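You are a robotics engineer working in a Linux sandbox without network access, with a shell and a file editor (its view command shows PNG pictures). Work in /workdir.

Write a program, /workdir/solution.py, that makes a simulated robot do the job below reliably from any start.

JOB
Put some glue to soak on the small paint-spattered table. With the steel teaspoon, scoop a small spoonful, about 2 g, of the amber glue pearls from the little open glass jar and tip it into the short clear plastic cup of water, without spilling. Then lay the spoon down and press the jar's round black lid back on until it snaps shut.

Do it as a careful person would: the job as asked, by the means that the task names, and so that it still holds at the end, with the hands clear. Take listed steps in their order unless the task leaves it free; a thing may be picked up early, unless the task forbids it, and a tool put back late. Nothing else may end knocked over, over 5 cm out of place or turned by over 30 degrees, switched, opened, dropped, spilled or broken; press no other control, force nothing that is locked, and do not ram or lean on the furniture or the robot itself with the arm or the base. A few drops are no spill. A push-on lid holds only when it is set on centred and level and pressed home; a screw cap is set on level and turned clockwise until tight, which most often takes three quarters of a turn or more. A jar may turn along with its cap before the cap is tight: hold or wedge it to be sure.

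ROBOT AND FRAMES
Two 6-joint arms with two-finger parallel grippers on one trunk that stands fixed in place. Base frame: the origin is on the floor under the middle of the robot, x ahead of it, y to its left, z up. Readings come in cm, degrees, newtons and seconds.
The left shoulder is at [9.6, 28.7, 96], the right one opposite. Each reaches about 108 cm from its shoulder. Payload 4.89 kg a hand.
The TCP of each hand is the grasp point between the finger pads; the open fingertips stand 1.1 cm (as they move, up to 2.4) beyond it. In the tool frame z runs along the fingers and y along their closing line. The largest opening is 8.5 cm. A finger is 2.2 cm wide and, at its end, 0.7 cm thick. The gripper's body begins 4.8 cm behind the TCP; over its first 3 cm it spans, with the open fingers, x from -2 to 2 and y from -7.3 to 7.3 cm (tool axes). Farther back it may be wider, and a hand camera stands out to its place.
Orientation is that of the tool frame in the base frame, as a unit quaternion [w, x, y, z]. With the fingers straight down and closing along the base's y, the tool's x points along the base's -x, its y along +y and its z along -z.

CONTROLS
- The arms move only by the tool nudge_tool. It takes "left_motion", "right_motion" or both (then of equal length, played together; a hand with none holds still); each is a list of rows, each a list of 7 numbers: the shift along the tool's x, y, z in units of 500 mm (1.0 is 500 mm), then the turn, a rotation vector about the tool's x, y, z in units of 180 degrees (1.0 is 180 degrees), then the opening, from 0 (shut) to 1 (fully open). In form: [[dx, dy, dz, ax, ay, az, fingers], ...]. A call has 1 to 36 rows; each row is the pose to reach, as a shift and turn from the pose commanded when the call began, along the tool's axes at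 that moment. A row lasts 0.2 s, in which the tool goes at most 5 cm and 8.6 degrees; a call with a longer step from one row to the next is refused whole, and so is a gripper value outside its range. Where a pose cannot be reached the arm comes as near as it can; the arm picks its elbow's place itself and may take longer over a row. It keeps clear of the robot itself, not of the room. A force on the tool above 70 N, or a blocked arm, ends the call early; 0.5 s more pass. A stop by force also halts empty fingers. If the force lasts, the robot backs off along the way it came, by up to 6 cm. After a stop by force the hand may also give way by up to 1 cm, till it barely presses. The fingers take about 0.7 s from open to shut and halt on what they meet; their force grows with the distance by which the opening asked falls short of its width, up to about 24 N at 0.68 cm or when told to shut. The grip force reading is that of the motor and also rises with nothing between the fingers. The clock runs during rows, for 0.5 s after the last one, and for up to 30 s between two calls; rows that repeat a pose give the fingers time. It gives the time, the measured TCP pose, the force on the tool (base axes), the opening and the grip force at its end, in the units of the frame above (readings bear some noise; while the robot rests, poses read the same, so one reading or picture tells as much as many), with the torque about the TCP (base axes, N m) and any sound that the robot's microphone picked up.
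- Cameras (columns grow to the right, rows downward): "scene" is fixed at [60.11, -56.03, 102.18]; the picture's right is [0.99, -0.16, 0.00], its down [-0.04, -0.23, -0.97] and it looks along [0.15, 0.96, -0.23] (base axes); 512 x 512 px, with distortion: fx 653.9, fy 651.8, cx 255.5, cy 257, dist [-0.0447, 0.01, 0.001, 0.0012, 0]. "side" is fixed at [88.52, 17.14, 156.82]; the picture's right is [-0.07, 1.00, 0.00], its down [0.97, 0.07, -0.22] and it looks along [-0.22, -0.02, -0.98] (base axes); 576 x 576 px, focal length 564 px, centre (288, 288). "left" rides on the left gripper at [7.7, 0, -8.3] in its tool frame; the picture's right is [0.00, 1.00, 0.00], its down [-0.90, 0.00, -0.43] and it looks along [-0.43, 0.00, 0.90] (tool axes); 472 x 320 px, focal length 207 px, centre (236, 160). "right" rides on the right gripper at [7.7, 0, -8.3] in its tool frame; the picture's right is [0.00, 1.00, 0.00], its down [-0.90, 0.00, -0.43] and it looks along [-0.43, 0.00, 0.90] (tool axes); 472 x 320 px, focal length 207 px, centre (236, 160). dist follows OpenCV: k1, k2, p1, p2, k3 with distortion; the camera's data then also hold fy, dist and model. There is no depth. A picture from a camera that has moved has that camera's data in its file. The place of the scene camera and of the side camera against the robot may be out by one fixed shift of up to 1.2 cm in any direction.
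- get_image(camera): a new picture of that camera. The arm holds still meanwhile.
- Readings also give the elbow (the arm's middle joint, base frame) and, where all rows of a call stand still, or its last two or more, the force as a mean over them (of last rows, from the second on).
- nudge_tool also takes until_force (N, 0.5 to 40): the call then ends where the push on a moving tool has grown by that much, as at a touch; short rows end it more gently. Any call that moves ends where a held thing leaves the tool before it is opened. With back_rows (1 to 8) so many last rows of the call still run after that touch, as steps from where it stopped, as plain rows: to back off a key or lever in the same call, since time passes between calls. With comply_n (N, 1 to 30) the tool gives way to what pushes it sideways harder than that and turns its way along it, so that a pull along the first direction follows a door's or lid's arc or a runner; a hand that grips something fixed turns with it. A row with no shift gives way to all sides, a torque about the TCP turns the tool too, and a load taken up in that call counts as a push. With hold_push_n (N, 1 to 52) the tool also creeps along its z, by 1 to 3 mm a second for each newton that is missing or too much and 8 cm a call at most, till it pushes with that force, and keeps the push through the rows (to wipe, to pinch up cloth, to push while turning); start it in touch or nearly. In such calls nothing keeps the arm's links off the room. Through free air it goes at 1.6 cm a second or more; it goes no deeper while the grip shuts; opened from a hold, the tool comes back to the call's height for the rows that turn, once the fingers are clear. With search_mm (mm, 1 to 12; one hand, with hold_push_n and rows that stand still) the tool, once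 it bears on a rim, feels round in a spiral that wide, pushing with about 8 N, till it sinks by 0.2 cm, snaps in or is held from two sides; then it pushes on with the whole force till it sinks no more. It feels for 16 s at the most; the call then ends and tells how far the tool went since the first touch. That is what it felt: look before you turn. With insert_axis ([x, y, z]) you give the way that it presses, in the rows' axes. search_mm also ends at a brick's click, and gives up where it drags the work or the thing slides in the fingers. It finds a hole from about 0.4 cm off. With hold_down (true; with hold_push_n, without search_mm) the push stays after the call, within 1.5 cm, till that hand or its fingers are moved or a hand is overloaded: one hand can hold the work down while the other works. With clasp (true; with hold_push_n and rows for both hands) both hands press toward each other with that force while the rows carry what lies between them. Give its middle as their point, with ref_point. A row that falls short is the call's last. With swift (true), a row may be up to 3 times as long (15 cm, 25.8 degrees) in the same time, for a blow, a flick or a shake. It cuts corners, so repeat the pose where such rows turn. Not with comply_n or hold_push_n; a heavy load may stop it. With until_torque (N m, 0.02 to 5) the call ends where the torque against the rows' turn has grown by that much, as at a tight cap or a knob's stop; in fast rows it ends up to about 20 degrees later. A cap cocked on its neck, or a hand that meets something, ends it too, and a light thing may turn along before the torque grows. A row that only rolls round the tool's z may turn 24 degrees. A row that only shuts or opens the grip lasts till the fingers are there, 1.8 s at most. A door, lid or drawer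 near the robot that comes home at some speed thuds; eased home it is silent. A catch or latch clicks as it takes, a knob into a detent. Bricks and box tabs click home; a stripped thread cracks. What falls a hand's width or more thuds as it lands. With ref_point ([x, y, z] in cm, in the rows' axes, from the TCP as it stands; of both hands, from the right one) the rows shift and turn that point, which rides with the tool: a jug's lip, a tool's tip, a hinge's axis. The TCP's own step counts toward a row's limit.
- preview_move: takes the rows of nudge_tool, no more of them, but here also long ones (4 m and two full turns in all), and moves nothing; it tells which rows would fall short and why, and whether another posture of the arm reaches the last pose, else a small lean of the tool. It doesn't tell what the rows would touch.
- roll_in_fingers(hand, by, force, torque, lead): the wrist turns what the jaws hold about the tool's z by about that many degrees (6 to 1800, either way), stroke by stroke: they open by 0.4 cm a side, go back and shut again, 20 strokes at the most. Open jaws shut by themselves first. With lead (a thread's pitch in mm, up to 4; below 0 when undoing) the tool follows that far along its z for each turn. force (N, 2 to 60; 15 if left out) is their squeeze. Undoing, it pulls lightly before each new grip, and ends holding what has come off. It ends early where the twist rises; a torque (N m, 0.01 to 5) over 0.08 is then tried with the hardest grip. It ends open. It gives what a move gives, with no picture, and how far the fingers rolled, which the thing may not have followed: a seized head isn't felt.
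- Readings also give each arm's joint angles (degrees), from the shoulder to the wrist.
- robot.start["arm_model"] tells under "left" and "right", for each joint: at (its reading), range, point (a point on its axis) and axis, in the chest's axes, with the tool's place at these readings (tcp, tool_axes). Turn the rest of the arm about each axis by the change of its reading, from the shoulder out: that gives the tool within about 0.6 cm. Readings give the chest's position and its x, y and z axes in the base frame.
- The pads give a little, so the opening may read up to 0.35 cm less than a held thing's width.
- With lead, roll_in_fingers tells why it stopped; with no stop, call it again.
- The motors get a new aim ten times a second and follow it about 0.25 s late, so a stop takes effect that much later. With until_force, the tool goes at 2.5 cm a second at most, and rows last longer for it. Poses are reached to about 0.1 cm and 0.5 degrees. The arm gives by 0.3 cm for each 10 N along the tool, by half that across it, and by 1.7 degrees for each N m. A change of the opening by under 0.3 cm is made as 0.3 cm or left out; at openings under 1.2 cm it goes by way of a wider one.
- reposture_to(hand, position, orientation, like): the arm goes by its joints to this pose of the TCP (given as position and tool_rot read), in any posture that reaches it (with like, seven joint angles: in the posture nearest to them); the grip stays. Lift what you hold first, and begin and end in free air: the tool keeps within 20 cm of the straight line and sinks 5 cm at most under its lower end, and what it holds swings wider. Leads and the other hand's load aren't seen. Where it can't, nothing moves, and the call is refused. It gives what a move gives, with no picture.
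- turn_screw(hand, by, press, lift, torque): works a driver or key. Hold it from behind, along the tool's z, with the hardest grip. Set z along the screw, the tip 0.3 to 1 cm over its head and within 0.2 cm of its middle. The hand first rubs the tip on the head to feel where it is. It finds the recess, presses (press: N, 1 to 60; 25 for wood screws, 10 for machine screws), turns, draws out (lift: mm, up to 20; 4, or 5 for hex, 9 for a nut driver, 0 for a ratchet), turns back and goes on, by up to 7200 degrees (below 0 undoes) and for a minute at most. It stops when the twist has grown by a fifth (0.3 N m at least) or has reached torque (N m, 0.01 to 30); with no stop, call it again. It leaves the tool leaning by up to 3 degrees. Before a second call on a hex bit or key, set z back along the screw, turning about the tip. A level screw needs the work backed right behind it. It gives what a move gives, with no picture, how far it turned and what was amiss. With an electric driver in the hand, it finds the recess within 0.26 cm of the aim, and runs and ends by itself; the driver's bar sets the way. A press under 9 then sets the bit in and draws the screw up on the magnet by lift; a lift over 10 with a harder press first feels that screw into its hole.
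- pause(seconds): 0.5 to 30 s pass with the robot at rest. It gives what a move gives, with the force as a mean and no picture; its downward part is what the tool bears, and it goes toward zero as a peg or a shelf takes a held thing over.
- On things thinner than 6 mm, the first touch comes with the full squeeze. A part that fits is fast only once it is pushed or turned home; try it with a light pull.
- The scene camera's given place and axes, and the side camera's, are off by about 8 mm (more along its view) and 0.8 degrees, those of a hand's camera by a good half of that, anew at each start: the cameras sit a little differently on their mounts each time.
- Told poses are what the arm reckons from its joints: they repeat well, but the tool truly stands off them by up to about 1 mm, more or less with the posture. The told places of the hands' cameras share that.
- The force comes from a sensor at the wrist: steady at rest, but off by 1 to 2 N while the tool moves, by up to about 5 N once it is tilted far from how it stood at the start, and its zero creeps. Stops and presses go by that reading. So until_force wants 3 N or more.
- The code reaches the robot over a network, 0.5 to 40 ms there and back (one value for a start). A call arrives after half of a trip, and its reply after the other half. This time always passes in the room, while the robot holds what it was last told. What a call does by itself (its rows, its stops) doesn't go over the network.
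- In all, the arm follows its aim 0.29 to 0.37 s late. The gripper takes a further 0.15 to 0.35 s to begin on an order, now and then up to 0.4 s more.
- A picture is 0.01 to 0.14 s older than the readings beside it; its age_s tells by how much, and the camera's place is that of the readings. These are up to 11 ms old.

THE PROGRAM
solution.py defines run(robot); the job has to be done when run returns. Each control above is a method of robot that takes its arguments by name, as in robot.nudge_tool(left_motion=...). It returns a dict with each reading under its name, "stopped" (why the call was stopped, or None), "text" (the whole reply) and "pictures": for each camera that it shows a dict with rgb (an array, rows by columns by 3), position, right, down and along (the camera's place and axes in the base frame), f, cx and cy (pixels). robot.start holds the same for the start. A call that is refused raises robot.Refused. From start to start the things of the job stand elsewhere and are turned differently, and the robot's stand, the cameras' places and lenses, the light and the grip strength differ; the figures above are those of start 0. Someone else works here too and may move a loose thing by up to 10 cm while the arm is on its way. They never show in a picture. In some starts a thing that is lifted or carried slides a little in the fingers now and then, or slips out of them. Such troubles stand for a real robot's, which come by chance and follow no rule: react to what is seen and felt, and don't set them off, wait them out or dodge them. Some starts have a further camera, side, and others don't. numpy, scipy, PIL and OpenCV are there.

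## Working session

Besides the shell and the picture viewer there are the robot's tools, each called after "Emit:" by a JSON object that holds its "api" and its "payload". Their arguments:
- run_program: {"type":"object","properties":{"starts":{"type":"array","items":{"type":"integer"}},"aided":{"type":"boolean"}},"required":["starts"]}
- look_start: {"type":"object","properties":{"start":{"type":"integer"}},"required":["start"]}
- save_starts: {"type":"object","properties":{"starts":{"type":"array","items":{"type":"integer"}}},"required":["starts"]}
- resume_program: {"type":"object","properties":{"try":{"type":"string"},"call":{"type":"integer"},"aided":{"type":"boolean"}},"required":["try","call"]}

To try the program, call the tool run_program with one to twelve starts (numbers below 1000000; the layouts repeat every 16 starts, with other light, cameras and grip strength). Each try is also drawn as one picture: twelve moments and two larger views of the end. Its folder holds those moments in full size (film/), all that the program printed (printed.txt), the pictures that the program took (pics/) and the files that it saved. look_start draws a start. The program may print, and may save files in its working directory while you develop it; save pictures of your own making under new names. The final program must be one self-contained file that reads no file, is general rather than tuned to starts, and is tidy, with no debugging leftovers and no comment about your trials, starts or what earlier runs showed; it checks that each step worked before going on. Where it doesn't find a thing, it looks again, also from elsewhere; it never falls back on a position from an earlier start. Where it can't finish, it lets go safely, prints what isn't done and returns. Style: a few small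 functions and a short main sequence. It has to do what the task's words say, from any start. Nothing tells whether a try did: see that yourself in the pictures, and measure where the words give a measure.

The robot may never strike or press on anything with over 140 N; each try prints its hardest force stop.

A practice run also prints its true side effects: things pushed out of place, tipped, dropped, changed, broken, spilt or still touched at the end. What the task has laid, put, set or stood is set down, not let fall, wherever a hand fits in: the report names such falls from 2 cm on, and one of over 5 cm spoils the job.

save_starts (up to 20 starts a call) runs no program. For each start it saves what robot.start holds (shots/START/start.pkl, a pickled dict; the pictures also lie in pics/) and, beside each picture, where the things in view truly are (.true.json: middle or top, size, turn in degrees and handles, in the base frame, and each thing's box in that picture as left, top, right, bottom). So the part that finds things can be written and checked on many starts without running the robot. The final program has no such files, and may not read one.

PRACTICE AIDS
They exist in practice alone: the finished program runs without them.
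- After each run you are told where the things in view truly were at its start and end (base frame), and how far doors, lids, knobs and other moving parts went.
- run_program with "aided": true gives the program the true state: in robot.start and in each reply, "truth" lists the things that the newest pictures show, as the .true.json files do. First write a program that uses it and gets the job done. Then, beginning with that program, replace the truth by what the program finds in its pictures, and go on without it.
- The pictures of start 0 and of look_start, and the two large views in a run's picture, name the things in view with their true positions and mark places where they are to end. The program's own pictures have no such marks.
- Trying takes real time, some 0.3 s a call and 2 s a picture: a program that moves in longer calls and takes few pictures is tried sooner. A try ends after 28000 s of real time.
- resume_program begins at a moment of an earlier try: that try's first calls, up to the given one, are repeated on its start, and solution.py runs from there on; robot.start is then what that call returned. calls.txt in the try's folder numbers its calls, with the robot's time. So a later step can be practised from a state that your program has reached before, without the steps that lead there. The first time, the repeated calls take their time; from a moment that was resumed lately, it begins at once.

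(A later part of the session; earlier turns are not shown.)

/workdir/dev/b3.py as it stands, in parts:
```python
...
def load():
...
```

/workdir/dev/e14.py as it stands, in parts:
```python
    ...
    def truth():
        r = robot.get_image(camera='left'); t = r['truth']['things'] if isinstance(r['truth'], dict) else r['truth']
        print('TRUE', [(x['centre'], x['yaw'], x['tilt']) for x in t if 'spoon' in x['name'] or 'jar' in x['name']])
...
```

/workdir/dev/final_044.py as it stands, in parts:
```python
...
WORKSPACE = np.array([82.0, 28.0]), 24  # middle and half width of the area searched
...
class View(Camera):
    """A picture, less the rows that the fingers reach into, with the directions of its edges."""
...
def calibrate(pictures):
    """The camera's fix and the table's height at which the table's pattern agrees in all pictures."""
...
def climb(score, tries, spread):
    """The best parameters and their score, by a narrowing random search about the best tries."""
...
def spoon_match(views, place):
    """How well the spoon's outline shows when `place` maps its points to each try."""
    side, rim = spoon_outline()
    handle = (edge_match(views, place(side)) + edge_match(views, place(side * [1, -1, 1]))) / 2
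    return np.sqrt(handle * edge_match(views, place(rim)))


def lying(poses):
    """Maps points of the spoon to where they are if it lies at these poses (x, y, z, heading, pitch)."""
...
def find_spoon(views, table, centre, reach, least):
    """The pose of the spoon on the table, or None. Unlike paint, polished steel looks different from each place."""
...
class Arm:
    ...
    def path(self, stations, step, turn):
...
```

Emit:
{"api": "run_program", "payload": {"starts": [86,87,96,97], "aided": true}}

```text
start 86: the program ran to its end; ended at 384 s after 248 calls; force stops 0; side effects: none; picture: runs/045_start86/film.png
truly, at the start (base frame, cm): teaspoon middle [75.6, 31.9, 67.1], turned 1.0 degrees; glue pearls jar middle [72.0, 21.3, 68.5], turned 1.0 degrees; plastic water cup middle [65.8, 10.2, 69.9], turned 55.0 degrees; coppered lily slat middle [42.5, 65.9, 97.9], turned 0.0 degrees; square-headed lily slat middle [50.6, 65.9, 98.2], turned 0.0 degrees; pale lily slat middle [59.1, 65.9, 98.1], turned 0.0 degrees; water lily slat middle [34.5, 65.9, 97.9], turned 0.0 degrees; laurel slat middle [26.8, 65.8, 97.6], turned 0.0 degrees; paint rag middle [68.3, 45.6, 67.9], its own corners [[60.0, 44.1, 65.7], [73.7, 41.1, 66.4], [76.0, 46.0, 66.4], [63.0, 49.4, 66.1]], 36% lying open; chrome maulstick middle [88.0, -1.2, 59.1], turned -90.0 degrees; olive slat middle [11.3, 65.8, 97.5], turned 0.0 degrees; glue pearls lid middle [83.0, 19.0, 66.6], turned -90.0 degrees; rinsing mug middle [76.0, 52.4, 69.6], turned 135.0 degrees; dark green pot lid middle [99.6, 7.8, 73.6], turned -92.0 degrees; dark green paint pot middle [99.6, 7.8, 70.6], turned -92.0 degrees; round painted panel middle [108.0, -11.6, 82.0], turned -90.0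 degrees
truly, at the end (base frame, cm): teaspoon middle [74.3, 32.1, 67.1], turned -5.0 degrees; glue pearls jar middle [72.0, 21.3, 68.5], turned 1.0 degrees; plastic water cup middle [65.8, 10.2, 69.9], turned 55.0 degrees; glue pearls lid middle [72.0, 21.3, 70.8], turned -90.0 degrees; plastic palette middle [79.5, 36.9, 66.2], turned -90.0 degrees; paint rag middle [68.3, 45.6, 67.9], its own corners [[60.0, 44.0, 65.7], [73.7, 41.2, 66.4], [76.0, 46.0, 66.4], [63.0, 49.4, 66.1]], 36% lying open; rinsing mug middle [76.0, 52.4, 69.6], turned 135.0 degrees; fine brush middle [90.9, 17.7, 66.2], turned 94.0 degrees; fine brush middle [98.0, 37.3, 84.9], turned 77.0 degrees; fine brush middle [92.8, 15.4, 66.4], turned 87.0 degrees; dark blue paint pot middle [99.6, 33.3, 70.6], turned -92.0 degrees; red pot lid middle [99.6, 39.2, 73.6], turned -89.0 degrees; fine brush middle [94.3, 14.9, 66.3], turned 87.0 degrees; picture card middle [98.8, 41.8, 84.5], turned -90.0 degrees; wicker basket middle [99.2, 41.1, 79.2], turned -88.0 degrees; red paint pot middle [99.6, 39.2, 70.6], turned -89.0 degrees

start 87: the program ran to its end; ended at 335 s after 203 calls; force stops 0; side effects: none; picture: runs/045_start87/film.png
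truly, at the start (base frame, cm): teaspoon middle [83.9, 32.2, 67.1], turned 11.0 degrees; glue pearls jar middle [78.3, 21.8, 68.5], turned 117.0 degrees; plastic water cup middle [71.0, 10.8, 69.9], turned 34.0 degrees; coppered lily slat middle [47.4, 65.9, 97.9], turned 0.0 degrees; square-headed lily slat middle [55.6, 65.9, 98.2], turned 0.0 degrees; water lily slat middle [39.5, 65.9, 97.9], turned 0.0 degrees; pale lily slat middle [64.1, 65.9, 98.1], turned 0.0 degrees; laurel slat middle [31.8, 65.8, 97.6], turned 0.0 degrees; paint rag middle [73.3, 45.6, 67.9], its own corners [[65.0, 44.1, 65.7], [78.7, 41.1, 66.4], [81.0, 46.0, 66.4], [68.0, 49.4, 66.1]], 36% lying open; grape slat middle [72.9, 65.9, 98.0], turned 0.0 degrees; silvered olive slat middle [24.0, 65.8, 97.5], turned 0.0 degrees; rinsing mug middle [81.0, 52.4, 69.6], turned 135.0 degrees; plastic palette middle [84.3, 37.0, 66.2], turned -90.0 degrees
truly, at the end (base frame, cm): teaspoon middle [80.9, 31.5, 67.1], turned 11.0 degrees; glue pearls jar middle [78.3, 21.8, 68.5], turned 118.0 degrees; plastic water cup middle [71.0, 10.8, 69.9], turned 34.0 degrees; glue pearls lid middle [78.3, 21.8, 70.8], turned -90.0 degrees; plastic palette middle [84.4, 37.0, 66.2], turned -90.0 degrees; paint rag middle [73.3, 45.6, 67.9], its own corners [[65.0, 44.1, 65.7], [78.7, 41.2, 66.4], [81.0, 46.0, 66.4], [68.0, 49.4, 66.1]], 36% lying open; rinsing mug middle [81.0, 52.4, 69.6], turned 135.0 degrees; fine brush middle [95.9, 17.7, 66.2], turned 94.0 degrees; fine brush middle [103.0, 37.3, 84.9], turned 77.0 degrees; dark blue pot lid middle [104.6, 33.3, 73.6], turned -92.0 degrees; green earth pot lid middle [104.6, 25.6, 73.6], turned -88.0 degrees; fine brush middle [97.8, 15.4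, 66.4], turned 87.0 degrees; dark blue paint pot middle [104.6, 33.3, 70.6], turned -92.0 degrees; green earth paint pot middle [104.6, 25.6, 70.6], turned -88.0 degrees; red pot lid middle [104.6, 39.2, 73.6], turned -89.0 degrees; picture card middle [103.8, 41.8, 84.5], turned -90.0 degrees

start 96: the program ran to its end; ended at 608 s after 365 calls; force stops 0; side effects: none; picture: runs/045_start96/film.png
truly, at the start (base frame, cm): teaspoon middle [87.2, 32.5, 67.1], turned 25.0 degrees; glue pearls jar middle [77.7, 21.0, 68.5], turned -48.0 degrees; plastic water cup middle [78.0, 11.0, 69.9], turned -90.0 degrees; coppered lily slat middle [52.5, 65.9, 97.9], turned 0.0 degrees; water lily slat middle [44.5, 65.9, 97.9], turned 0.0 degrees; square-headed lily slat middle [60.6, 65.9, 98.2], turned 0.0 degrees; laurel slat middle [36.8, 65.8, 97.6], turned 0.0 degrees; pale lily slat middle [69.1, 65.9, 98.1], turned 0.0 degrees; grape slat middle [77.9, 65.9, 98.0], turned 0.0 degrees; paint rag middle [78.3, 45.6, 67.9], its own corners [[70.0, 44.1, 65.7], [83.7, 41.1, 66.4], [86.0, 46.0, 66.4], [73.0, 49.4, 66.1]], 36% lying open
truly, at the end (base frame, cm): teaspoon middle [86.8, 32.0, 67.1], turned 26.0 degrees; glue pearls jar middle [78.2, 18.5, 68.5], turned -65.0 degrees; plastic water cup middle [78.0, 10.8, 69.9], turned -90.0 degrees; glue pearls lid middle [78.2, 18.5, 70.8], turned -29.0 degrees; plastic palette middle [91.2, 37.9, 66.2], turned -89.0 degrees; paint rag middle [78.4, 45.7, 67.9], its own corners [[70.3, 42.8, 65.7], [84.4, 42.8, 66.6], [86.0, 46.0, 66.4], [73.0, 49.4, 66.1]], 34% lying open; rinsing mug middle [86.0, 52.4, 69.6], turned 135.0 degrees; fine brush middle [100.9, 17.7, 66.2], turned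 94.0 degrees; fine brush middle [108.0, 37.3, 84.9], turned 77.0 degrees; dark blue pot lid middle [109.6, 33.3, 73.6], turned -92.0 degrees; green earth pot lid middle [109.6, 25.6, 73.6], turned -88.0 degrees; fine brush middle [102.8, 15.4, 66.4], turned 87.0 degrees; dark blue paint pot middle [109.6, 33.3, 70.6], turned -92.0 degrees; red pot lid middle [109.6, 39.2, 73.6], turned -89.0 degrees; green earth paint pot middle [109.6, 25.6, 70.6], turned -88.0 degrees; picture card middle [108.8, 41.8, 84.5], turned -90.0 degrees

start 97: the program ran to its end; ended at 465 s after 302 calls; force stops 0; side effects: none; picture: runs/045_start97/film.png
truly, at the start (base frame, cm): teaspoon middle [82.7, 31.0, 67.1], turned -176.0 degrees; glue pearls jar middle [75.0, 22.0, 68.5], turned -90.0 degrees; plastic water cup middle [76.4, 12.1, 69.9], turned -113.0 degrees; square-headed lily slat middle [55.6, 65.9, 98.2], turned 0.0 degrees; coppered lily slat middle [47.5, 65.9, 97.9], turned 0.0 degrees; pale lily slat middle [64.1, 65.9, 98.1], turned 0.0 degrees; water lily slat middle [39.5, 65.9, 97.9], turned 0.0 degrees; grape slat middle [72.9, 65.9, 98.0], turned 0.0 degrees; laurel slat middle [31.8, 65.8, 97.6], turned 0.0 degrees; paint rag middle [73.3, 45.6, 67.9], its own corners [[65.0, 44.1, 65.7], [78.7, 41.1, 66.4], [81.0, 46.0, 66.4], [68.0, 49.4, 66.1]], 36% lying open; silvered olive slat middle [24.0, 65.8, 97.5], turned 0.0 degrees; rinsing mug middle [81.0, 52.4, 69.6], turned 135.0 degrees; plastic palette middle [84.3, 37.0, 66.2], turned -90.0 degrees; glue pearls lid middle [88.0, 19.0, 66.6], turned -90.0 degrees; bead string middle [19.8, 61.9, 65.7]
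truly, at the end (base frame, cm): teaspoon middle [83.6, 31.2, 67.1], turned -176.0 degrees; glue pearls jar middle [75.0, 22.0, 68.5], turned -90.0 degrees; plastic water cup middle [76.4, 12.1, 69.9], turned -113.0 degrees; glue pearls lid middle [75.0, 22.0, 70.8], turned -116.0 degrees; plastic palette middle [84.4, 36.6, 66.2], turned -90.0 degrees; paint rag middle [73.3, 45.5, 67.9], its own corners [[65.1, 43.9, 65.7], [78.7, 40.8, 66.4], [81.0, 46.0, 66.4], [68.0, 49.4, 66.1]], 37% lying open; fine brush middle [95.9, 17.7, 66.2], turned 94.0 degrees; rinsing mug middle [81.0, 52.4, 69.6], turned 135.0 degrees; fine brush middle [103.0, 37.3, 84.9], turned 77.0 degrees; fine brush middle [97.8, 15.4, 66.4], turned 87.0 degrees; green earth pot lid middle [104.6, 25.6, 73.6], turned -88.0 degrees; dark blue pot lid middle [104.6, 33.3, 73.6], turned -92.0 degrees; green earth paint pot middle [104.6, 25.6, 70.6], turned -88.0 degrees; dark blue paint pot middle [104.6, 33.3, 70.6], turned -92.0 degrees; fine brush middle [99.3, 14.9, 66.3], turned 87.0 degrees; violet pot lid middle [104.6, 19.7, 73.6], turned -91.0 degrees
```

```bash
cd /workdir; cp dev/final_044.py solution.py; python3 dev/log.py runs/045_* | cut -c1-260; python3 - <<'E'
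import re,numpy as np
for s in (86,87,96,97):
    print('==',s); last=None
    for l in open('runs/045_start%d/truth.txt'%s):
        m=re.search(r'mid \[(.*?)\]',l); v=np.array(m[1].split(),float)
        if np.abs(v).max()>30: continue
        if last is None or np.abs(v-last).max()>0.17:
            print(l.strip()[:170]); last=v
E
```

```text
86 S0.98 w0.76 
     !!SLIPPED spoon 0.0 [71.  32.2 75.5]
     
     !!  STOP stopped in row 7 (left hand): the held thing left the tool; the commanded pose is now the measured one [71.   32.21 75.46]
     S0.91 w0.76 e<-0.1,9> 2.6 2.3<-0.1,15> 1.4 e e 2.9 2.2<0.2,22> @46 cup=1.96 e e<0.6,27> lay0.04 w7.24 slide (0, 0) 0.98 0.98 gap5.01 gap4.29 press True 7.56 min 0.38 0.29 0.34
87 S1.20 w0.77 e<0.0,10> 2.6 2.5 1.5<0.4,15> e e 2.4 
     !!pitch 46 held [ 0.7 21.4 -0.7] score 0.72 no spoon 0.67
     @45 cup=2.17<0.9,18> @45 cup=1.91 e e<2.3,26> lay1.44 w7.23 slide (0, 0) 0.98 0.98 gap4.32 press True 7.54 min 0.43 0.22 0.38
96 S0.93 w0.76 
     !!SLIPPED spoon 0.0 [82.  31.5 78.2]
     
     !!  STOP stopped in row 11 (left hand): the held thing left the tool; the commanded pose is now the measured one [81.98 31.52 78.25]
     S0.68 w0.76 e<-0.2,12> 0.0<0.3,13> e e 0.0<1.1,16> e 
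     !!REGRIP
     e(s0.81) lay0.04 w0.8 
     !!REGRIP
     lay0.51 S0.83 w0.76 [locate jar [78.53 18.86] moved 2.21] e<0.0,10> 2.3 2.2 @42 cup=1.71<0.4,16> e e lay0.07 w7.24 slide (3, -4) 0.61 0.60 gap4.83 gap4.14 press True 7.6 min 0.41 0.37 0.31
97 S0.93 w0.8 e<-0.1,-1> 3.0 
     !!SLIPPED spoon 0.0 [81.3 22.  76.8]
     
     !!  STOP stopped in row 5 (left hand): the held thing left the tool; the commanded pose is now the measured one [81.32 22.05 76.84]
     
     !!  leaning [ 78.79  21.4   70.32 168.85  20.47] score 0.53
     w0.8 e<-0.3,-6> 2.4 0.5<-0.4,-0> e<-0.4,3> e e<-0.5,7> 
     !!REGRIP
     e<-1.0,20>(s0.84) lay0.01 w0.8 e<-0.0,-4> 2.2<0.4,-4> @43 cup=2.09 e<0.6,2> e lay0.18 w7.24 slide (1, -2) 0.67 0.67 gap4.86 gap4.24 press True 7.55 min 0.44 0.25 0.39
== 86
72.7 tcp [73.4 32.2 68.9] handpitch -9 w 0.76 f 22 mid [1.93 0.06 2.14] h [-0.07  0.07  1.92] tilt 7
75.9 tcp [71.  32.2 75.5] handpitch -20 w 0.00 f 17 mid [-0.72  0.11  8.74] h [-2.61  0.09  8.06] tilt 5 stopped in row 7 (left hand): the held thing left the tool; the c
77.3 tcp [70.  32.3 78.3] handpitch -20 w 0.00 f 17 mid [-0.66  0.19 11.74] h [-2.55  0.18 11.06] tilt 5
82.7 tcp [72.1 29.9 79.1] handpitch -0 w 0.00 f 17 mid [-1.76  2.44 12.  ] h [ 0.12  3.14 11.98] tilt 5
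83.9 tcp [72.  30.  79.1] handpitch 0 w 0.00 f 17 mid [-1.23  2.21 12.13] h [ 0.77  2.46 12.12] tilt 5
127.3 tcp [69.5 32.6 73. ] handpitch -20 w 0.00 f 18 mid [1.56 0.23 6.97] h [-0.33  0.3   6.29] tilt 5
128.7 tcp [67.  33.3 70.7] handpitch -20 w 0.00 f 19 mid [4.79 0.19 5.69] h [2.9  0.27 5.01] tilt 5
130.8 tcp [67.  33.3 69.2] handpitch -20 w 0.00 f 19 mid [5.26 0.1  4.19] h [3.37 0.17 3.51] tilt 2 stopped in row 8 (left hand): the force on the tool changed by as much
132.6 tcp [67.  33.2 71.1] handpitch -20 w 0.00 f 18 mid [4.65 0.09 6.02] h [2.76 0.16 5.35] tilt 1
142.4 tcp [71.  32.7 68.9] handpitch -9 w 0.76 f 23 mid [2.   0.08 2.24] h [0.   0.04 1.92] tilt 1
155.2 tcp [68.8 17.3 84.2] handpitch 0 w 0.76 f 23 mid [ 1.96 -0.1   2.25] h [-0.04 -0.09  1.95] tilt 9
194.8 tcp [79.2 21.2 77.4] handpitch 4 w 0.76 f 23 mid [ 1.67 -0.04  2.4 ] h [-0.27 -0.03  1.95] tilt 20
204.3 tcp [76.7 21.2 78.4] handpitch 31 w 0.72 f 22 mid [ 1.39 -0.04  2.4 ] h [-0.45 -0.03  1.88] tilt 48
268.8 tcp [78.6 21.2 77.7] handpitch 0 w 0.72 f 23 mid [ 1.04 -0.03  2.48] h [-0.76 -0.02  1.79] tilt 22
300.1 tcp [72.1 30.  79.1] handpitch -0 w 0.72 f 23 mid [ 0.8  -0.06  2.48] h [-1.   -0.1   1.78] tilt 23
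305.5 tcp [72.1 30.  79.1] handpitch -0 w 0.68 f 22 mid [0.54 0.05 2.53] h [-1.21  0.03  1.73] tilt 25
316.9 tcp [73.4 32.3 68.9] handpitch -9 w 0.68 f 22 mid [ 0.64 -0.    1.96] h [-1.26  0.08  1.77] tilt 3 stopped in row 10 (left hand): the force on the tool changed by a
343.6 tcp [82.9 19.  67.7] handpitch 0 w 7.24 f 22 mid [ 8.66 13.08  0.53] h [10.56 13.28  0.62] tilt 5
346.3 tcp [83.  19.  77.6] handpitch -0 w 7.24 f 22 mid [ 8.71 13.08 10.51] h [10.61 13.28 10.61] tilt 5
347.5 tcp [78.9 16.2 77.5] handpitch -0 w 7.24 f 23 mid [ 4.61 15.86 10.44] h [ 6.51 16.06 10.54] tilt 5
348.7 tcp [78.9 21.3 77.6] handpitch -0 w 7.24 f 23 mid [ 4.65 10.79 10.5 ] h [ 6.55 10.99 10.6 ] tilt 5
349.9 tcp [78.9 26.3 77.6] handpitch 0 w 7.24 f 23 mid [ 4.58  5.87 10.53] h [ 6.48  6.08 10.62] tilt 5
352.6 tcp [71.9 21.3 77. ] handpitch 0 w 7.24 f 22 mid [-2.36 10.84  9.86] h [-0.46 11.04  9.96] tilt 5
358.0 tcp [72.  21.3 72.7] handpitch 0 w 7.24 f 23 mid [-2.29 10.84  5.6 ] h [-0.39 11.03  5.7 ] tilt 5 stopped in row 24 (left hand): the force on the tool changed by as
360.7 tcp [72.  21.3 72. ] handpitch 1 w 7.24 f 22 mid [-2.26 10.82  4.84] h [-0.36 11.02  4.92] tilt 5 stopped in row 10 (left hand): it sank and bears again, or is held
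366.6 tcp [72.  21.3 76. ] handpitch 1 w 0.00 f 18 mid [-2.21 10.87  8.8 ] h [-0.31 11.06  8.88] tilt 5
367.6 tcp [72.  21.3 75.1] handpitch 0 w 0.00 f 18 mid [-2.26 10.85  7.98] h [-0.36 11.05  8.08] tilt 5
369.5 tcp [72.  21.4 73.8] handpitch 0 w 0.00 f 13 mid [-2.25 10.76  6.65] h [-0.35 10.96  6.75] tilt 5 stopped in row 7 (left hand): the force on the tool changed by as 
374.3 tcp [72.  21.4 78.8] handpitch 0 w 0.00 f 18 mid [-2.26 10.81 11.68] h [-0.36 11.01 11.78] tilt 5
375.9 tcp [72.1 30.  79.1] handpitch -0 w 0.00 f 19 mid [-2.33  2.03 12.02] h [-0.43  2.26 12.13] tilt 5
377.3 tcp [75.  21.3 79.1] handpitch 0 w 0.00 f 18 mid [ 0.76 10.74 12.05] h [ 2.66 10.95 12.14] tilt 5
378.9 tcp [68.8 10.2 79.1] handpitch -0 w 0.00 f 19 mid [-5.65 21.89 11.92] h [-3.75 22.1  12.03] tilt 5
380.3 tcp [70.8 10.3 77.7] handpitch 10 w 0.00 f 19 mid [-1.53 21.82 11.06] h [ 0.36 22.01 10.83] tilt 5
381.4 tcp [70.8 10.3 79.1] handpitch 10 w 0.00 f 19 mid [-1.28 21.76 12.43] h [ 0.61 21.95 12.19] tilt 5
383.8 tcp [72.1 30.  79. ] handpitch 0 w 0.00 f 19 mid [-2.19  2.14 11.9 ] h [-0.29  2.39 11.99] tilt 5
== 87
73.8 tcp [81.8 31.9 69. ] handpitch -9 w 0.77 f 30 mid [ 1.83 -0.    2.22] h [-0.07 -0.04  1.92] tilt 8
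136.3 tcp [84.4 21.9 76.8] handpitch 14 w 0.72 f 30 mid [1.45 0.01 2.34] h [-0.49 -0.    1.99] tilt 28
143.6 tcp [85.2 21.8 77.3] handpitch 4 w 0.72 f 30 mid [ 1.12 -0.02  2.32] h [-0.72 -0.04  1.86] tilt 19
188.9 tcp [83.6 21.9 75.2] handpitch 10 w 0.72 f 29 mid [0.8  0.03 2.32] h [-1.02  0.02  1.84] tilt 26
212.1 tcp [84.5 21.  77.2] handpitch -0 w 0.67 f 30 mid [ 0.47 -0.01  2.25] h [-1.33  0.06  1.75] tilt 17
248.2 tcp [78.3 30.2 79.2] handpitch -0 w 0.64 f 29 mid [-0.07 -0.02  2.17] h [-1.97  0.04  1.56] tilt 19
253.7 tcp [78.3 30.2 79. ] handpitch -0 w 0.64 f 28 mid [-0.48 -0.06  2.  ] h [-2.28  0.    1.39] tilt 20
255.4 tcp [78.4 31.9 78.4] handpitch -20 w 0.61 f 28 mid [-0.99 -0.05  1.86] h [-2.78  0.01  1.12] tilt 5
293.3 tcp [87.9 19.  67.7] handpitch -0 w 7.23 f 29 mid [ 7.01 12.51  0.63] h [ 8.91 12.22  0.74] tilt 18
296.1 tcp [87.9 19.  77.6] handpitch -0 w 7.23 f 29 mid [ 6.97 12.49 10.56] h [ 8.87 12.2  10.67] tilt 18
297.5 tcp [85.2 16.8 77.6] handpitch 0 w 7.23 f 29 mid [ 4.29 14.7  10.46] h [ 6.19 14.41 10.56] tilt 18
298.9 tcp [85.2 21.9 77.5] handpitch -0 w 7.23 f 30 mid [ 4.29  9.61 10.44] h [ 6.19  9.31 10.54] tilt 18
300.4 tcp [85.2 26.8 77.7] handpitch 0 w 7.23 f 29 mid [ 4.38  4.75 10.52] h [ 6.28  4.45 10.61] tilt 18
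303.2 tcp [78.3 21.9 77.1] handpitch -0 w 7.23 f 29 mid [-2.73  9.56  9.96] h [-0.83  9.28 10.07] tilt 18
309.4 tcp [78.2 21.8 72. ] handpitch -0 w 7.23 f 29 mid [-2.74  9.66  4.89] h [-0.84  9.38  5.  ] tilt 18 stopped in row 28 (left hand): the force on the tool changed by 
316.2 tcp [78.2 21.8 76. ] handpitch -0 w 0.00 f 22 mid [-2.77  9.67  8.88] h [-0.87  9.39  8.99] tilt 18
317.3 tcp [78.3 21.9 75.1] handpitch -0 w 0.00 f 22 mid [-2.64  9.61  7.97] h [-0.74  9.3   8.09] tilt 18
319.3 tcp [78.2 21.8 73.8] handpitch -0 w 0.00 f 20 mid [-2.65  9.68  6.69] h [-0.75  9.37  6.81] tilt 18 stopped in row 7 (left hand): the force on the tool changed by a
324.2 tcp [78.2 21.8 78.7] handpitch -0 w 0.00 f 22 mid [-2.69  9.71 11.56] h [-0.79  9.4  11.68] tilt 18
325.9 tcp [78.2 30.2 79.1] handpitch 0 w 0.00 f 23 mid [-2.62  1.15 12.07] h [-0.71  0.89 12.15] tilt 18
327.6 tcp [81.2 21.9 79. ] handpitch -0 w 0.00 f 22 mid [ 0.23  9.65 11.89] h [ 2.13  9.35 12.01] tilt 18
329.4 tcp [73.9 10.9 79.1] handpitch 0 w 0.00 f 22 mid [-6.95 20.59 12.08] h [-5.05 20.3  12.17] tilt 18
331.1 tcp [75.9 10.9 77.6] handpitch 10 w 0.00 f 22 mid [-2.93 20.62 11.23] h [-1.05 20.31 11.  ] tilt 18
332.3 tcp [75.9 10.9 79.1] handpitch 10 w 0.00 f 22 mid [-2.74 20.62 12.68] h [-0.85 20.31 12.45] tilt 18
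334.8 tcp [78.2 30.2 79. ] handpitch -0 w 0.00 f 22 mid [-2.71  1.2  11.89] h [-0.8   0.94 11.99] tilt 18
== 96
71.3 tcp [85.4 31.5 68.9] handpitch -8 w 0.76 f 40 mid [1.84 0.   2.07] h [-0.16  0.02  1.88] tilt 1
76.1 tcp [82.  31.5 78.2] handpitch -18 w 0.00 f 30 mid [-7.5  -4.47  8.82] h [-9.29 -4.    8.31] tilt 180 stopped in row 11 (left hand): the held thing left the tool; th
82.5 tcp [82.  30.7 79. ] handpitch 0 w 0.00 f 30 mid [ 5.26  1.86 11.91] h [ 6.8   0.71 11.8 ] tilt 177
127.0 tcp [73.  30.3 73.1] handpitch -15 w 0.00 f 32 mid [ 2.56 -0.53  6.97] h [ 0.74 -0.57  6.35] tilt 177
128.8 tcp [72.3 28.1 70.7] handpitch -14 w 0.00 f 32 mid [5.19 0.04 4.98] h [ 3.36 -0.15  4.42] tilt 177
131.3 tcp [72.3 28.1 68.7] handpitch -14 w 0.00 f 32 mid [5.43 0.04 3.45] h [ 3.5  -0.15  3.28] tilt 169 stopped in row 10 (left hand): the force on the tool changed by a
133.2 tcp [72.3 28.1 70.7] handpitch -14 w 0.00 f 32 mid [5.17 0.05 5.02] h [ 3.34 -0.13  4.45] tilt 177
143.7 tcp [75.4 30.7 68.8] handpitch -7 w 0.76 f 40 mid [1.98 0.08 1.93] h [0.1  0.04 1.59] tilt 177
172.2 tcp [81.4 21.  78.7] handpitch 48 w 0.72 f 40 mid [ 1.47 -0.07  1.93] h [-0.4  -0.05  1.47] tilt 120
214.0 tcp [83.6 20.9 80.2] handpitch -0 w 0.72 f 39 mid [ 1.28 -0.05  1.79] h [-0.62 -0.01  1.39] tilt 169
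232.7 tcp [82.8 20.9 77.6] handpitch 28 w 0.68 f 39 mid [ 0.9  -0.03  1.65] h [-0.99 -0.03  1.31] tilt 140
235.6 tcp [84.4 20.9 77.2] handpitch 1 w 0.68 f 39 mid [ 0.6  -0.05  1.69] h [-1.31 -0.03  1.22] tilt 166
273.9 tcp [85.3 31.5 71. ] handpitch -8 w 0.68 f 39 mid [0.35 0.09 1.67] h [-1.48  0.08  1.2 ] tilt 174
302.1 tcp [82.3 30.6 73.1] handpitch -17 w 0.00 f 32 mid [ 1.83 -0.3   6.77] h [-0.05 -0.37  6.06] tilt 177
303.8 tcp [80.  28.9 70.7] handpitch -18 w 0.00 f 32 mid [5.27 0.11 5.37] h [3.39 0.1  4.65] tilt 177
306.0 tcp [80.1 28.8 69.1] handpitch -18 w 0.00 f 32 mid [5.46 0.08 4.22] h [3.61 0.02 3.83] tilt 172 stopped in row 8 (left hand): the force on the tool changed by as mu
307.9 tcp [80.  28.9 71.1] handpitch -18 w 0.00 f 32 mid [5.12 0.09 5.75] h [ 3.28 -0.01  5.05] tilt 177
318.3 tcp [83.5 30.4 68.9] handpitch -8 w 0.80 f 40 mid [2.62 0.04 2.08] h [0.73 0.03 1.7 ] tilt 177
322.9 tcp [80.1 30.4 78.2] handpitch -18 w 0.80 f 40 mid [1.55 0.04 4.26] h [0.02 0.03 3.02] tilt 160
332.6 tcp [81.8 14.  81. ] handpitch -0 w 0.29 f 34 mid [1.64 0.28 4.11] h [ 0.34 -0.03  2.81] tilt 95
348.5 tcp [85.3 31.5 71.1] handpitch -8 w 0.29 f 34 mid [2.43 0.35 2.96] h [ 0.56 -0.02  2.39] tilt 90
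350.7 tcp [85.4 31.5 69.4] handpitch -8 w 0.29 f 34 mid [2.51 0.35 2.34] h [0.66 0.03 2.27] tilt 88 stopped in row 9 (left hand): the force on the tool changed by as much
408.1 tcp [84.8 31.3 73.1] handpitch -20 w 0.00 f 32 mid [ 1.32 -0.3   6.84] h [-0.47 -0.42  6.19] tilt 13
409.6 tcp [82.2 31.1 70.7] handpitch -20 w 0.00 f 32 mid [4.53 0.14 5.43] h [2.74 0.08 4.78] tilt 13
411.7 tcp [82.2 31.  69.2] handpitch -20 w 0.00 f 30 mid [5.15 0.26 4.08] h [3.23 0.18 3.49] tilt 1 stopped in row 8 (left hand): the force on the tool changed by as much
413.6 tcp [82.2 31.  71.1] handpitch -20 w 0.00 f 32 mid [4.43 0.24 5.86] h [2.61 0.08 5.31] tilt 1
423.7 tcp [86.2 31.5 68.9] handpitch -9 w 0.76 f 40 mid [1.8  0.05 2.11] h [-0.1   0.1   1.81] tilt 1
488.7 tcp [84.6 18.8 79.9] handpitch 3 w 0.72 f 39 mid [ 1.32 -0.05  2.31] h [-0.61 -0.03  1.82] tilt 17
531.8 tcp [85.3 31.5 68.9] handpitch -8 w 0.72 f 40 mid [ 1.28 -0.03  2.01] h [-0.64  0.03  1.84] tilt 3 stopped in row 10 (left hand): the force on the tool changed by a
560.0 tcp [93.1 19.  67.7] handpitch 0 w 7.24 f 40 mid [ 6.29 13.01  0.54] h [ 7.99 12.1   0.63] tilt 17
562.7 tcp [93.1 19.  77.5] handpitch 0 w 7.24 f 39 mid [ 6.34 13.   10.39] h [ 8.04 12.09 10.49] tilt 17
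565.3 tcp [87.  21.  77.6] handpitch -0 w 7.20 f 37 mid [-8.31  7.17 10.46] h [-6.52  7.89 10.56] tilt 17
566.6 tcp [83.1 24.2 77.5] handpitch -0 w 7.20 f 37 mid [-8.39  2.13 10.44] h [-6.61  2.85 10.54] tilt 17
568.0 tcp [79.3 27.4 77.5] handpitch -0 w 7.12 f 35 mid [-8.37 -2.81 10.41] h [-6.59 -2.09 10.51] tilt 17
570.0 tcp [78.5 19.  77.1] handpitch -0 w 7.12 f 35 mid [-15.31   2.05  10.01] h [-13.53   2.77  10.11] tilt 17
575.8 tcp [78.6 18.9 72.5] handpitch 0 w 7.12 f 35 mid [-15.33   2.1    5.43] h [-13.55   2.82   5.53] tilt 17 stopped in row 26 (left hand): the force on the tool change
582.1 tcp [78.2 18.6 71.8] handpitch -0 w 7.12 f 35 mid [-15.83   1.93   4.72] h [-14.05   2.67   4.82] tilt 17 stopped in row 10 (left hand): it sank and bears again, or
588.8 tcp [78.2 18.5 75.8] handpitch -0 w 0.00 f 33 mid [-15.85   1.94   8.68] h [-14.07   2.68   8.78] tilt 17
589.9 tcp [78.2 18.5 75.1] handpitch -0 w 0.00 f 32 mid [-15.83   2.09   7.96] h [-14.05   2.82   8.06] tilt 17
591.8 tcp [78.3 18.6 73.8] handpitch -0 w 0.00 f 30 mid [-15.77   2.08   6.68] h [-13.98   2.8    6.78] tilt 17 stopped in row 7 (left hand): the force on the tool change
596.6 tcp [78.2 18.6 78.7] handpitch -0 w 0.00 f 32 mid [-15.8    2.08  11.61] h [-14.02   2.81  11.71] tilt 17
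599.7 tcp [82.1 30.8 79. ] handpitch 0 w 0.00 f 32 mid [-4.75  1.07 11.94] h [-3.02  0.22 12.04] tilt 17
601.1 tcp [80.8 20.9 79. ] handpitch 0 w 0.00 f 32 mid [-6.02 11.07 11.94] h [-4.32 10.18 12.04] tilt 17
602.7 tcp [81.1 11.  79. ] handpitch 0 w 0.00 f 32 mid [-5.76 20.97 11.94] h [-4.06 20.08 12.04] tilt 17
604.3 tcp [83.1 10.8 77.6] handpitch 10 w 0.00 f 32 mid [-1.73 21.17 11.02] h [-0.04 20.26 10.82] tilt 17
605.6 tcp [83.  10.8 79. ] handpitch 10 w 0.00 f 32 mid [-1.52 21.17 12.38] h [ 0.16 20.26 12.17] tilt 17
608.1 tcp [82.  30.8 79. ] handpitch -0 w 0.00 f 32 mid [-4.85  1.13 11.91] h [-3.13  0.27 12.02] tilt 17
== 97
68.0 tcp [84.9 31.3 69. ] handpitch 5 w 0.80 f 21 mid [ 2.32 -0.02  1.68] h [ 0.43 -0.06  1.84] tilt 1
99.3 tcp [80.8 22.  75.4] handpitch 27 w 0.80 f 21 mid [2.33 0.04 1.86] h [0.37 0.   1.97] tilt 25
112.4 tcp [81.3 22.  76.8] handpitch 28 w 0.00 f 15 mid [ 5.08 -0.54  3.83] h [ 3.21 -0.87  4.14] tilt 27 stopped in row 5 (left hand): the held thing left the tool; the 
167.9 tcp [80.6 21.1 72.9] handpitch 25 w 0.80 f 21 mid [2.66 0.02 0.88] h [ 0.71 -0.    1.02] tilt 23
185.7 tcp [79.3 19.2 84.1] handpitch -0 w 0.80 f 21 mid [ 2.61 -0.01  1.08] h [ 0.71 -0.    1.07] tilt 2
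220.0 tcp [81.5 22.  76.9] handpitch 30 w 0.80 f 21 mid [ 2.66 -0.04  1.33] h [0.72 0.02 1.18] tilt 35
254.6 tcp [79.1 29.1 81.1] handpitch -0 w 0.80 f 21 mid [2.55 0.01 1.51] h [0.56 0.02 1.2 ] tilt 11
266.1 tcp [81.7 22.1 80.1] handpitch 9 w 0.80 f 21 mid [2.5  0.04 1.71] h [0.62 0.01 1.29] tilt 23
273.2 tcp [81.4 30.6 78.3] handpitch 20 w 0.80 f 20 mid [2.46 0.02 1.92] h [ 0.54 -0.01  1.34] tilt 36
280.9 tcp [84.8 31.3 68.9] handpitch 5 w 0.80 f 21 mid [ 2.44 -0.03  0.99] h [ 0.53 -0.07  0.97] tilt 8 stopped in row 10 (left hand): the force on the tool changed by as
297.4 tcp [83.2 31.  73.1] handpitch 20 w 0.00 f 17 mid [2.68 0.03 5.42] h [ 0.8  -0.05  6.11] tilt 13
299.1 tcp [87.3 31.1 70.7] handpitch 20 w 0.00 f 17 mid [5.62 0.02 1.82] h [ 3.73 -0.06  2.49] tilt 13
301.1 tcp [87.4 31.1 69.4] handpitch 20 w 0.00 f 16 mid [5.3  0.15 0.55] h [3.5  0.18 1.19] tilt 3 stopped in row 7 (left hand): the force on the tool changed by as much 
303.1 tcp [87.4 31.1 71.3] handpitch 20 w 0.00 f 18 mid [5.93 0.27 2.39] h [4.14 0.2  3.03] tilt 5
313.8 tcp [84.8 31.1 69. ] handpitch 5 w 0.80 f 21 mid [ 2.31 -0.09  1.67] h [ 0.41 -0.01  1.82] tilt 5
339.9 tcp [78.6 22.  78.6] handpitch 64 w 0.76 f 21 mid [ 1.96 -0.04  1.96] h [ 0.03 -0.02  2.02] tilt 65
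345.4 tcp [80.7 22.  75.5] handpitch 30 w 0.76 f 20 mid [1.96 0.07 1.72] h [ 0.   -0.01  1.93] tilt 25
372.1 tcp [76.8 12.2 82.3] handpitch 84 w 0.76 f 20 mid [1.52 0.02 2.03] h [-0.49 -0.04  2.03] tilt 84
420.9 tcp [88.  19.1 67.7] handpitch -0 w 7.24 f 21 mid [ 4.49 12.09  0.67] h [ 2.59 12.2   0.67] tilt 1
423.7 tcp [88.  19.  77.6] handpitch -0 w 7.24 f 20 mid [ 4.42 12.12 10.52] h [ 2.52 12.23 10.52] tilt 1
425.7 tcp [77.8 13.9 77.6] handpitch -0 w 7.24 f 20 mid [ 5.13 17.47 10.52] h [ 3.63 18.64 10.51] tilt 1
427.1 tcp [80.8 18.  77.6] handpitch 0 w 7.24 f 20 mid [ 5.3  12.46 10.43] h [ 3.81 13.63 10.44] tilt 1
428.4 tcp [83.6 22.2 77.6] handpitch -0 w 7.24 f 20 mid [ 5.13  7.39 10.55] h [ 3.64  8.56 10.56] tilt 1
431.1 tcp [75.1 22.  77.1] handpitch 0 w 7.15 f 19 mid [-1.65 12.45  9.92] h [-3.15 13.62  9.92] tilt 1
436.9 tcp [75.1 22.1 72.6] handpitch 0 w 7.15 f 19 mid [-1.75 12.39  5.43] h [-3.25 13.56  5.43] tilt 1 stopped in row 25 (left hand): the force on the tool changed by as
439.8 tcp [75.  22.1 72. ] handpitch 1 w 7.15 f 19 mid [-1.55 12.46  4.63] h [-3.02 13.66  4.62] tilt 1 stopped in row 10 (left hand): it sank and bears again, or is held
446.1 tcp [75.1 22.2 75.9] handpitch 1 w 0.00 f 15 mid [-1.48 12.52  8.58] h [-2.96 13.72  8.57] tilt 1
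447.2 tcp [75.  22.1 75.2] handpitch -0 w 0.00 f 15 mid [-1.83 12.34  8.09] h [-3.33 13.51  8.09] tilt 1
448.9 tcp [75.  22.1 74.3] handpitch -0 w 0.00 f 15 mid [-1.83 12.32  7.17] h [-3.33 13.49  7.17] tilt 1 stopped in row 6 (left hand): the force on the tool changed by as
451.7 tcp [75.  22.1 73.7] handpitch 0 w 0.00 f 11 mid [-1.77 12.32  6.63] h [-3.27 13.49  6.64] tilt 1
453.8 tcp [75.  22.1 78.7] handpitch -0 w 0.00 f 15 mid [-1.82 12.36 11.65] h [-3.32 13.53 11.65] tilt 1
456.5 tcp [78.5 29.2 79.1] handpitch -0 w 0.00 f 16 mid [-5.13  2.07 12.01] h [-7.03  2.16 12.01] tilt 1
458.0 tcp [78. 22. 79.] handpitch 0 w 0.00 f 16 mid [-5.57  9.14 12.  ] h [-7.47  9.23 12.01] tilt 1
459.6 tcp [79.4 12.2 79.1] handpitch -0 w 0.00 f 15 mid [-4.15 19.01 11.99] h [-6.05 19.11 11.99] tilt 1
461.1 tcp [81.3 12.2 77.7] handpitch 10 w 0.00 f 16 mid [-0.46 19.04 10.86] h [-2.34 19.13 11.18] tilt 1
462.4 tcp [81.3 12.2 79.1] handpitch 10 w 0.00 f 15 mid [-0.25 19.02 12.2 ] h [-2.12 19.11 12.53] tilt 1
464.7 tcp [78.5 29.1 79.1] handpitch 0 w 0.00 f 15 mid [-5.08  2.13 12.02] h [-6.98  2.23 12.02] tilt 1
```

```bash
cd /workdir && python3 - <<'E'
import json,glob,numpy as np,cv2
def sheet(r):
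    F=sorted(glob.glob(r+'/pics/*_left.json'))[1:]
    J=[json.load(open(f)) for f in F]; P=np.array([j['position'] for j in J])
    keep=[];i=0
    while i<len(F):
        if np.linalg.norm(P[i]-P[0])<0.3: keep.append((i,'SURVEY')); i+=9; continue
        if i+2<len(F) and np.linalg.norm(P[i]-P[i+2])<0.9 and np.linalg.norm(P[i+1]-P[i+2])<0.9: keep.append((i+2,'held')); i+=3; continue
        if P[i][2]<84.5: keep.append((i,''))
        i+=1
    ims=[]
    for i,t in keep:
        im=cv2.imread(F[i][:-4]+'png')[:260,116:356]; im=cv2.resize(im,None,fx=.66,fy=.66,interpolation=cv2.INTER_AREA)
        cv2.putText(im,F[i].split('/')[-1][:3]+t,(2,12),0,.45,(0,255,255),1); ims.append(im)
    while len(ims)%10: ims.append(ims[0]*0)
    return np.vstack([np.hstack(ims[i:i+10]) for i in range(0,len(ims),10)])
cv2.imwrite('v.png',np.vstack([sheet('runs/044_start87'),sheet('runs/044_start96')]))
E
```

```text
(no output)
```

View /workdir/v.png

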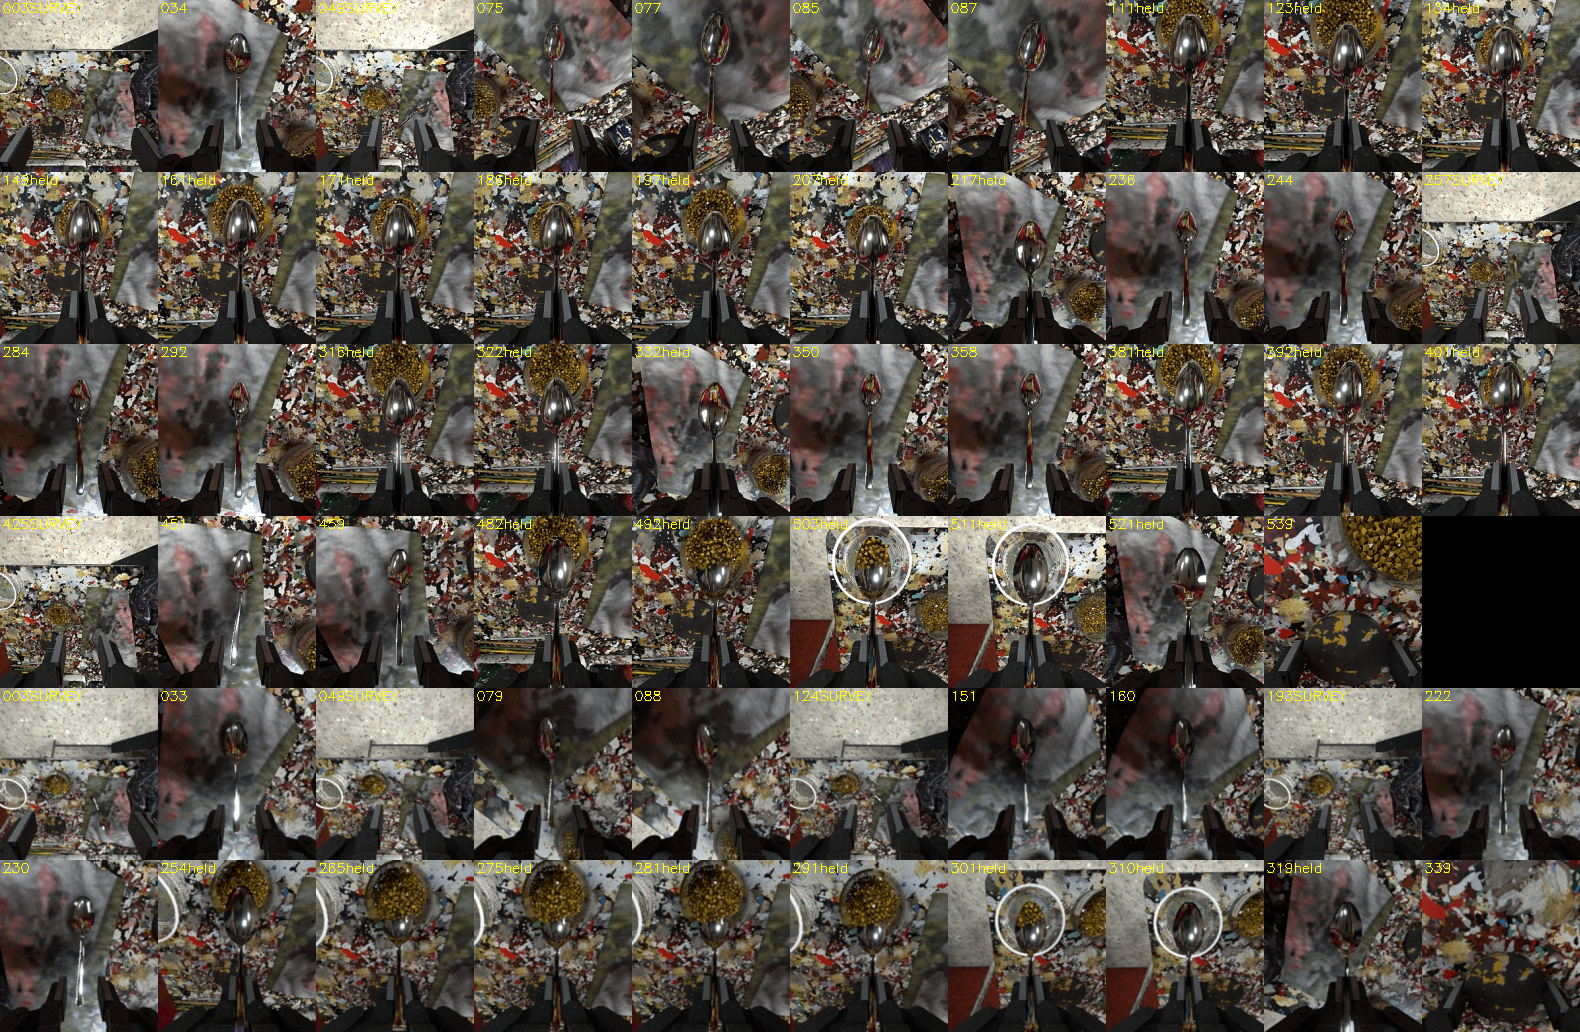

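```bash
cd /workdir && cp dev/final_044.py dev/f.py && cat > dev/t12.py <<'E'
import sys,pickle,glob,json; sys.path.insert(0,'dev')
from f import *
from multiprocessing import Pool
def load(r):
    F=sorted(glob.glob(r+'/pics/*_left.json'))[1:]
    J=[json.load(open(f)) for f in F]
    P=np.array([j['position'] for j in J]); out=[]
    for i in np.where(np.linalg.norm(P-P[0],axis=1)<0.3)[0]:
        out.append([dict(J[k],rgb=cv2.imread(F[k][:-4]+'png')[...,::-1].copy()) for k in range(i,i+9)])
    return out
def job(r):
    S=load(r); fix,table=calibrate(S[0]); res=[]
    for n,s in enumerate(S):
        views=[View(p,fix) for p in s]
        pose=find_spoon(views,table,*WORKSPACE,least=0)
        def model(c,k):
            return lambda poses: spoon_match(views,lambda pts: lying(poses)(np.c_[pts[:,:2],c-pts[:,2]-k*pts[:,0]]))
        up=climb(lambda p: spoon_match(views,lying(p)),pose[None],[.3,.3,0,2,0])
        dn=climb(model(1.58,.052),pose[None],[.3,.3,0,2,0])
        fr=climb(model(1.58,.052),dn[0][None],[.2,.2,0.2,2,2])
        res.append('%s %d up %.2f over %.2f free %.2f %s dz %.2f'%(r[5:],n,up[1],dn[1],fr[1],np.round(fr[0],1),fr[0][2]-pose[2]))
    return '\n'.join(res)
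if __name__=='__main__':
    with Pool(6) as p:
        for t in p.imap(job,sys.argv[1:]): print(t,flush=True)
E
nproc; OMP_NUM_THREADS=1 timeout 570 python3 dev/t12.py runs/045_start96 runs/044_start{87,96,86,89,88,90,92,93,94,95,98} runs/039_start79
```

```text
2
045_start96 0 up 0.65 over 0.55 free 0.66 [87.3 32.7 67.  22.8 -4. ] dz 0.65
045_start96 1 up 0.39 over 0.49 free 0.52 [76.9 32.5 66.1 39.4  0.9] dz -0.27
045_start96 2 up 0.54 over 0.49 free 0.52 [88.6 31.8 66.9  6.7  1.7] dz 0.58
044_start87 0 up 0.98 over 0.64 free 0.87 [84.1 32.3 66.5 10.9 -8.1] dz 0.09
044_start87 1 up 0.49 over 0.63 free 0.65 [ 84.3  31.2  66.7 134.3   2.7] dz 0.27
044_start87 2 up 0.61 over 0.83 free 0.85 [80.6 31.2 66.5 11.2  2.5] dz 0.14
044_start87 3 up 0.69 over 0.52 free 0.67 [ 84.3  31.2  66.7 347.9  -6.1] dz 0.33
044_start96 0 up 0.67 over 0.56 free 0.66 [87.2 32.7 67.  22.7 -4. ] dz 0.70
044_start96 1 up 0.49 over 0.37 free 0.45 [80.8 30.2 66.9 49.3 -2.5] dz 0.59
044_start96 2 up 0.55 over 0.51 free 0.58 [87.  33.3 66.4 47.3 -7. ] dz 0.05
044_start96 3 up 0.63 over 0.59 free 0.64 [88.  31.8 66.7  3.3 -0.6] dz 0.40
044_start86 0 up 0.86 over 0.61 free 0.76 [75.7 31.9 66.6  1.1 -6.5] dz 0.22
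044_start86 1 up 0.64 over 0.48 free 0.66 [ 73.2  32.   66.8 355.6  -4.6] dz 0.47
044_start86 2 up 0.37 over 0.36 free 0.38 [ 70.8  49.9  66.4 332.    5.2] dz 0.09
044_start89 0 up 0.70 over 0.46 free 0.61 [ 88.   32.9  66.9 228.5  -3.6] dz 0.53
044_start89 1 up 0.66 over 0.46 free 0.57 [ 88.6  34.3  66.9 232.6  -5.1] dz 0.49
044_start88 0 up 0.83 over 0.59 free 0.78 [84.2 34.7 66.5 50.9 -7.5] dz 0.05
044_start90 0 up 0.82 over 0.51 free 0.70 [80.4 37.2 67.1 96.9  0.9] dz 0.69
044_start92 0 up 0.95 over 0.61 free 0.87 [88.5 36.8 66.4 55.2 -7.2] dz 0.02
044_start93 0 up 0.96 over 0.67 free 0.80 [ 89.   40.5  66.7 351.9  -1.7] dz 0.52
044_start94 0 up 0.93 over 0.61 free 0.79 [85.2 39.  66.7 11.6 -4.9] dz 0.35
044_start95 0 up 0.78 over 0.44 free 0.59 [ 89.5  41.4  67.1 293.3  -1.6] dz 0.70
044_start98 0 up 0.92 over 0.53 free 0.73 [ 76.2  35.5  66.8 160.9  -2.6] dz 0.53
039_start79 0 up 0.93 over 0.53 free 0.68 [ 89.3  41.8  67.1 294.6   0.3] dz 0.69
039_start79 1 up 0.54 over 0.39 free 0.41 [ 87.2  46.2  66.7 310.    3.8] dz 0.32
```

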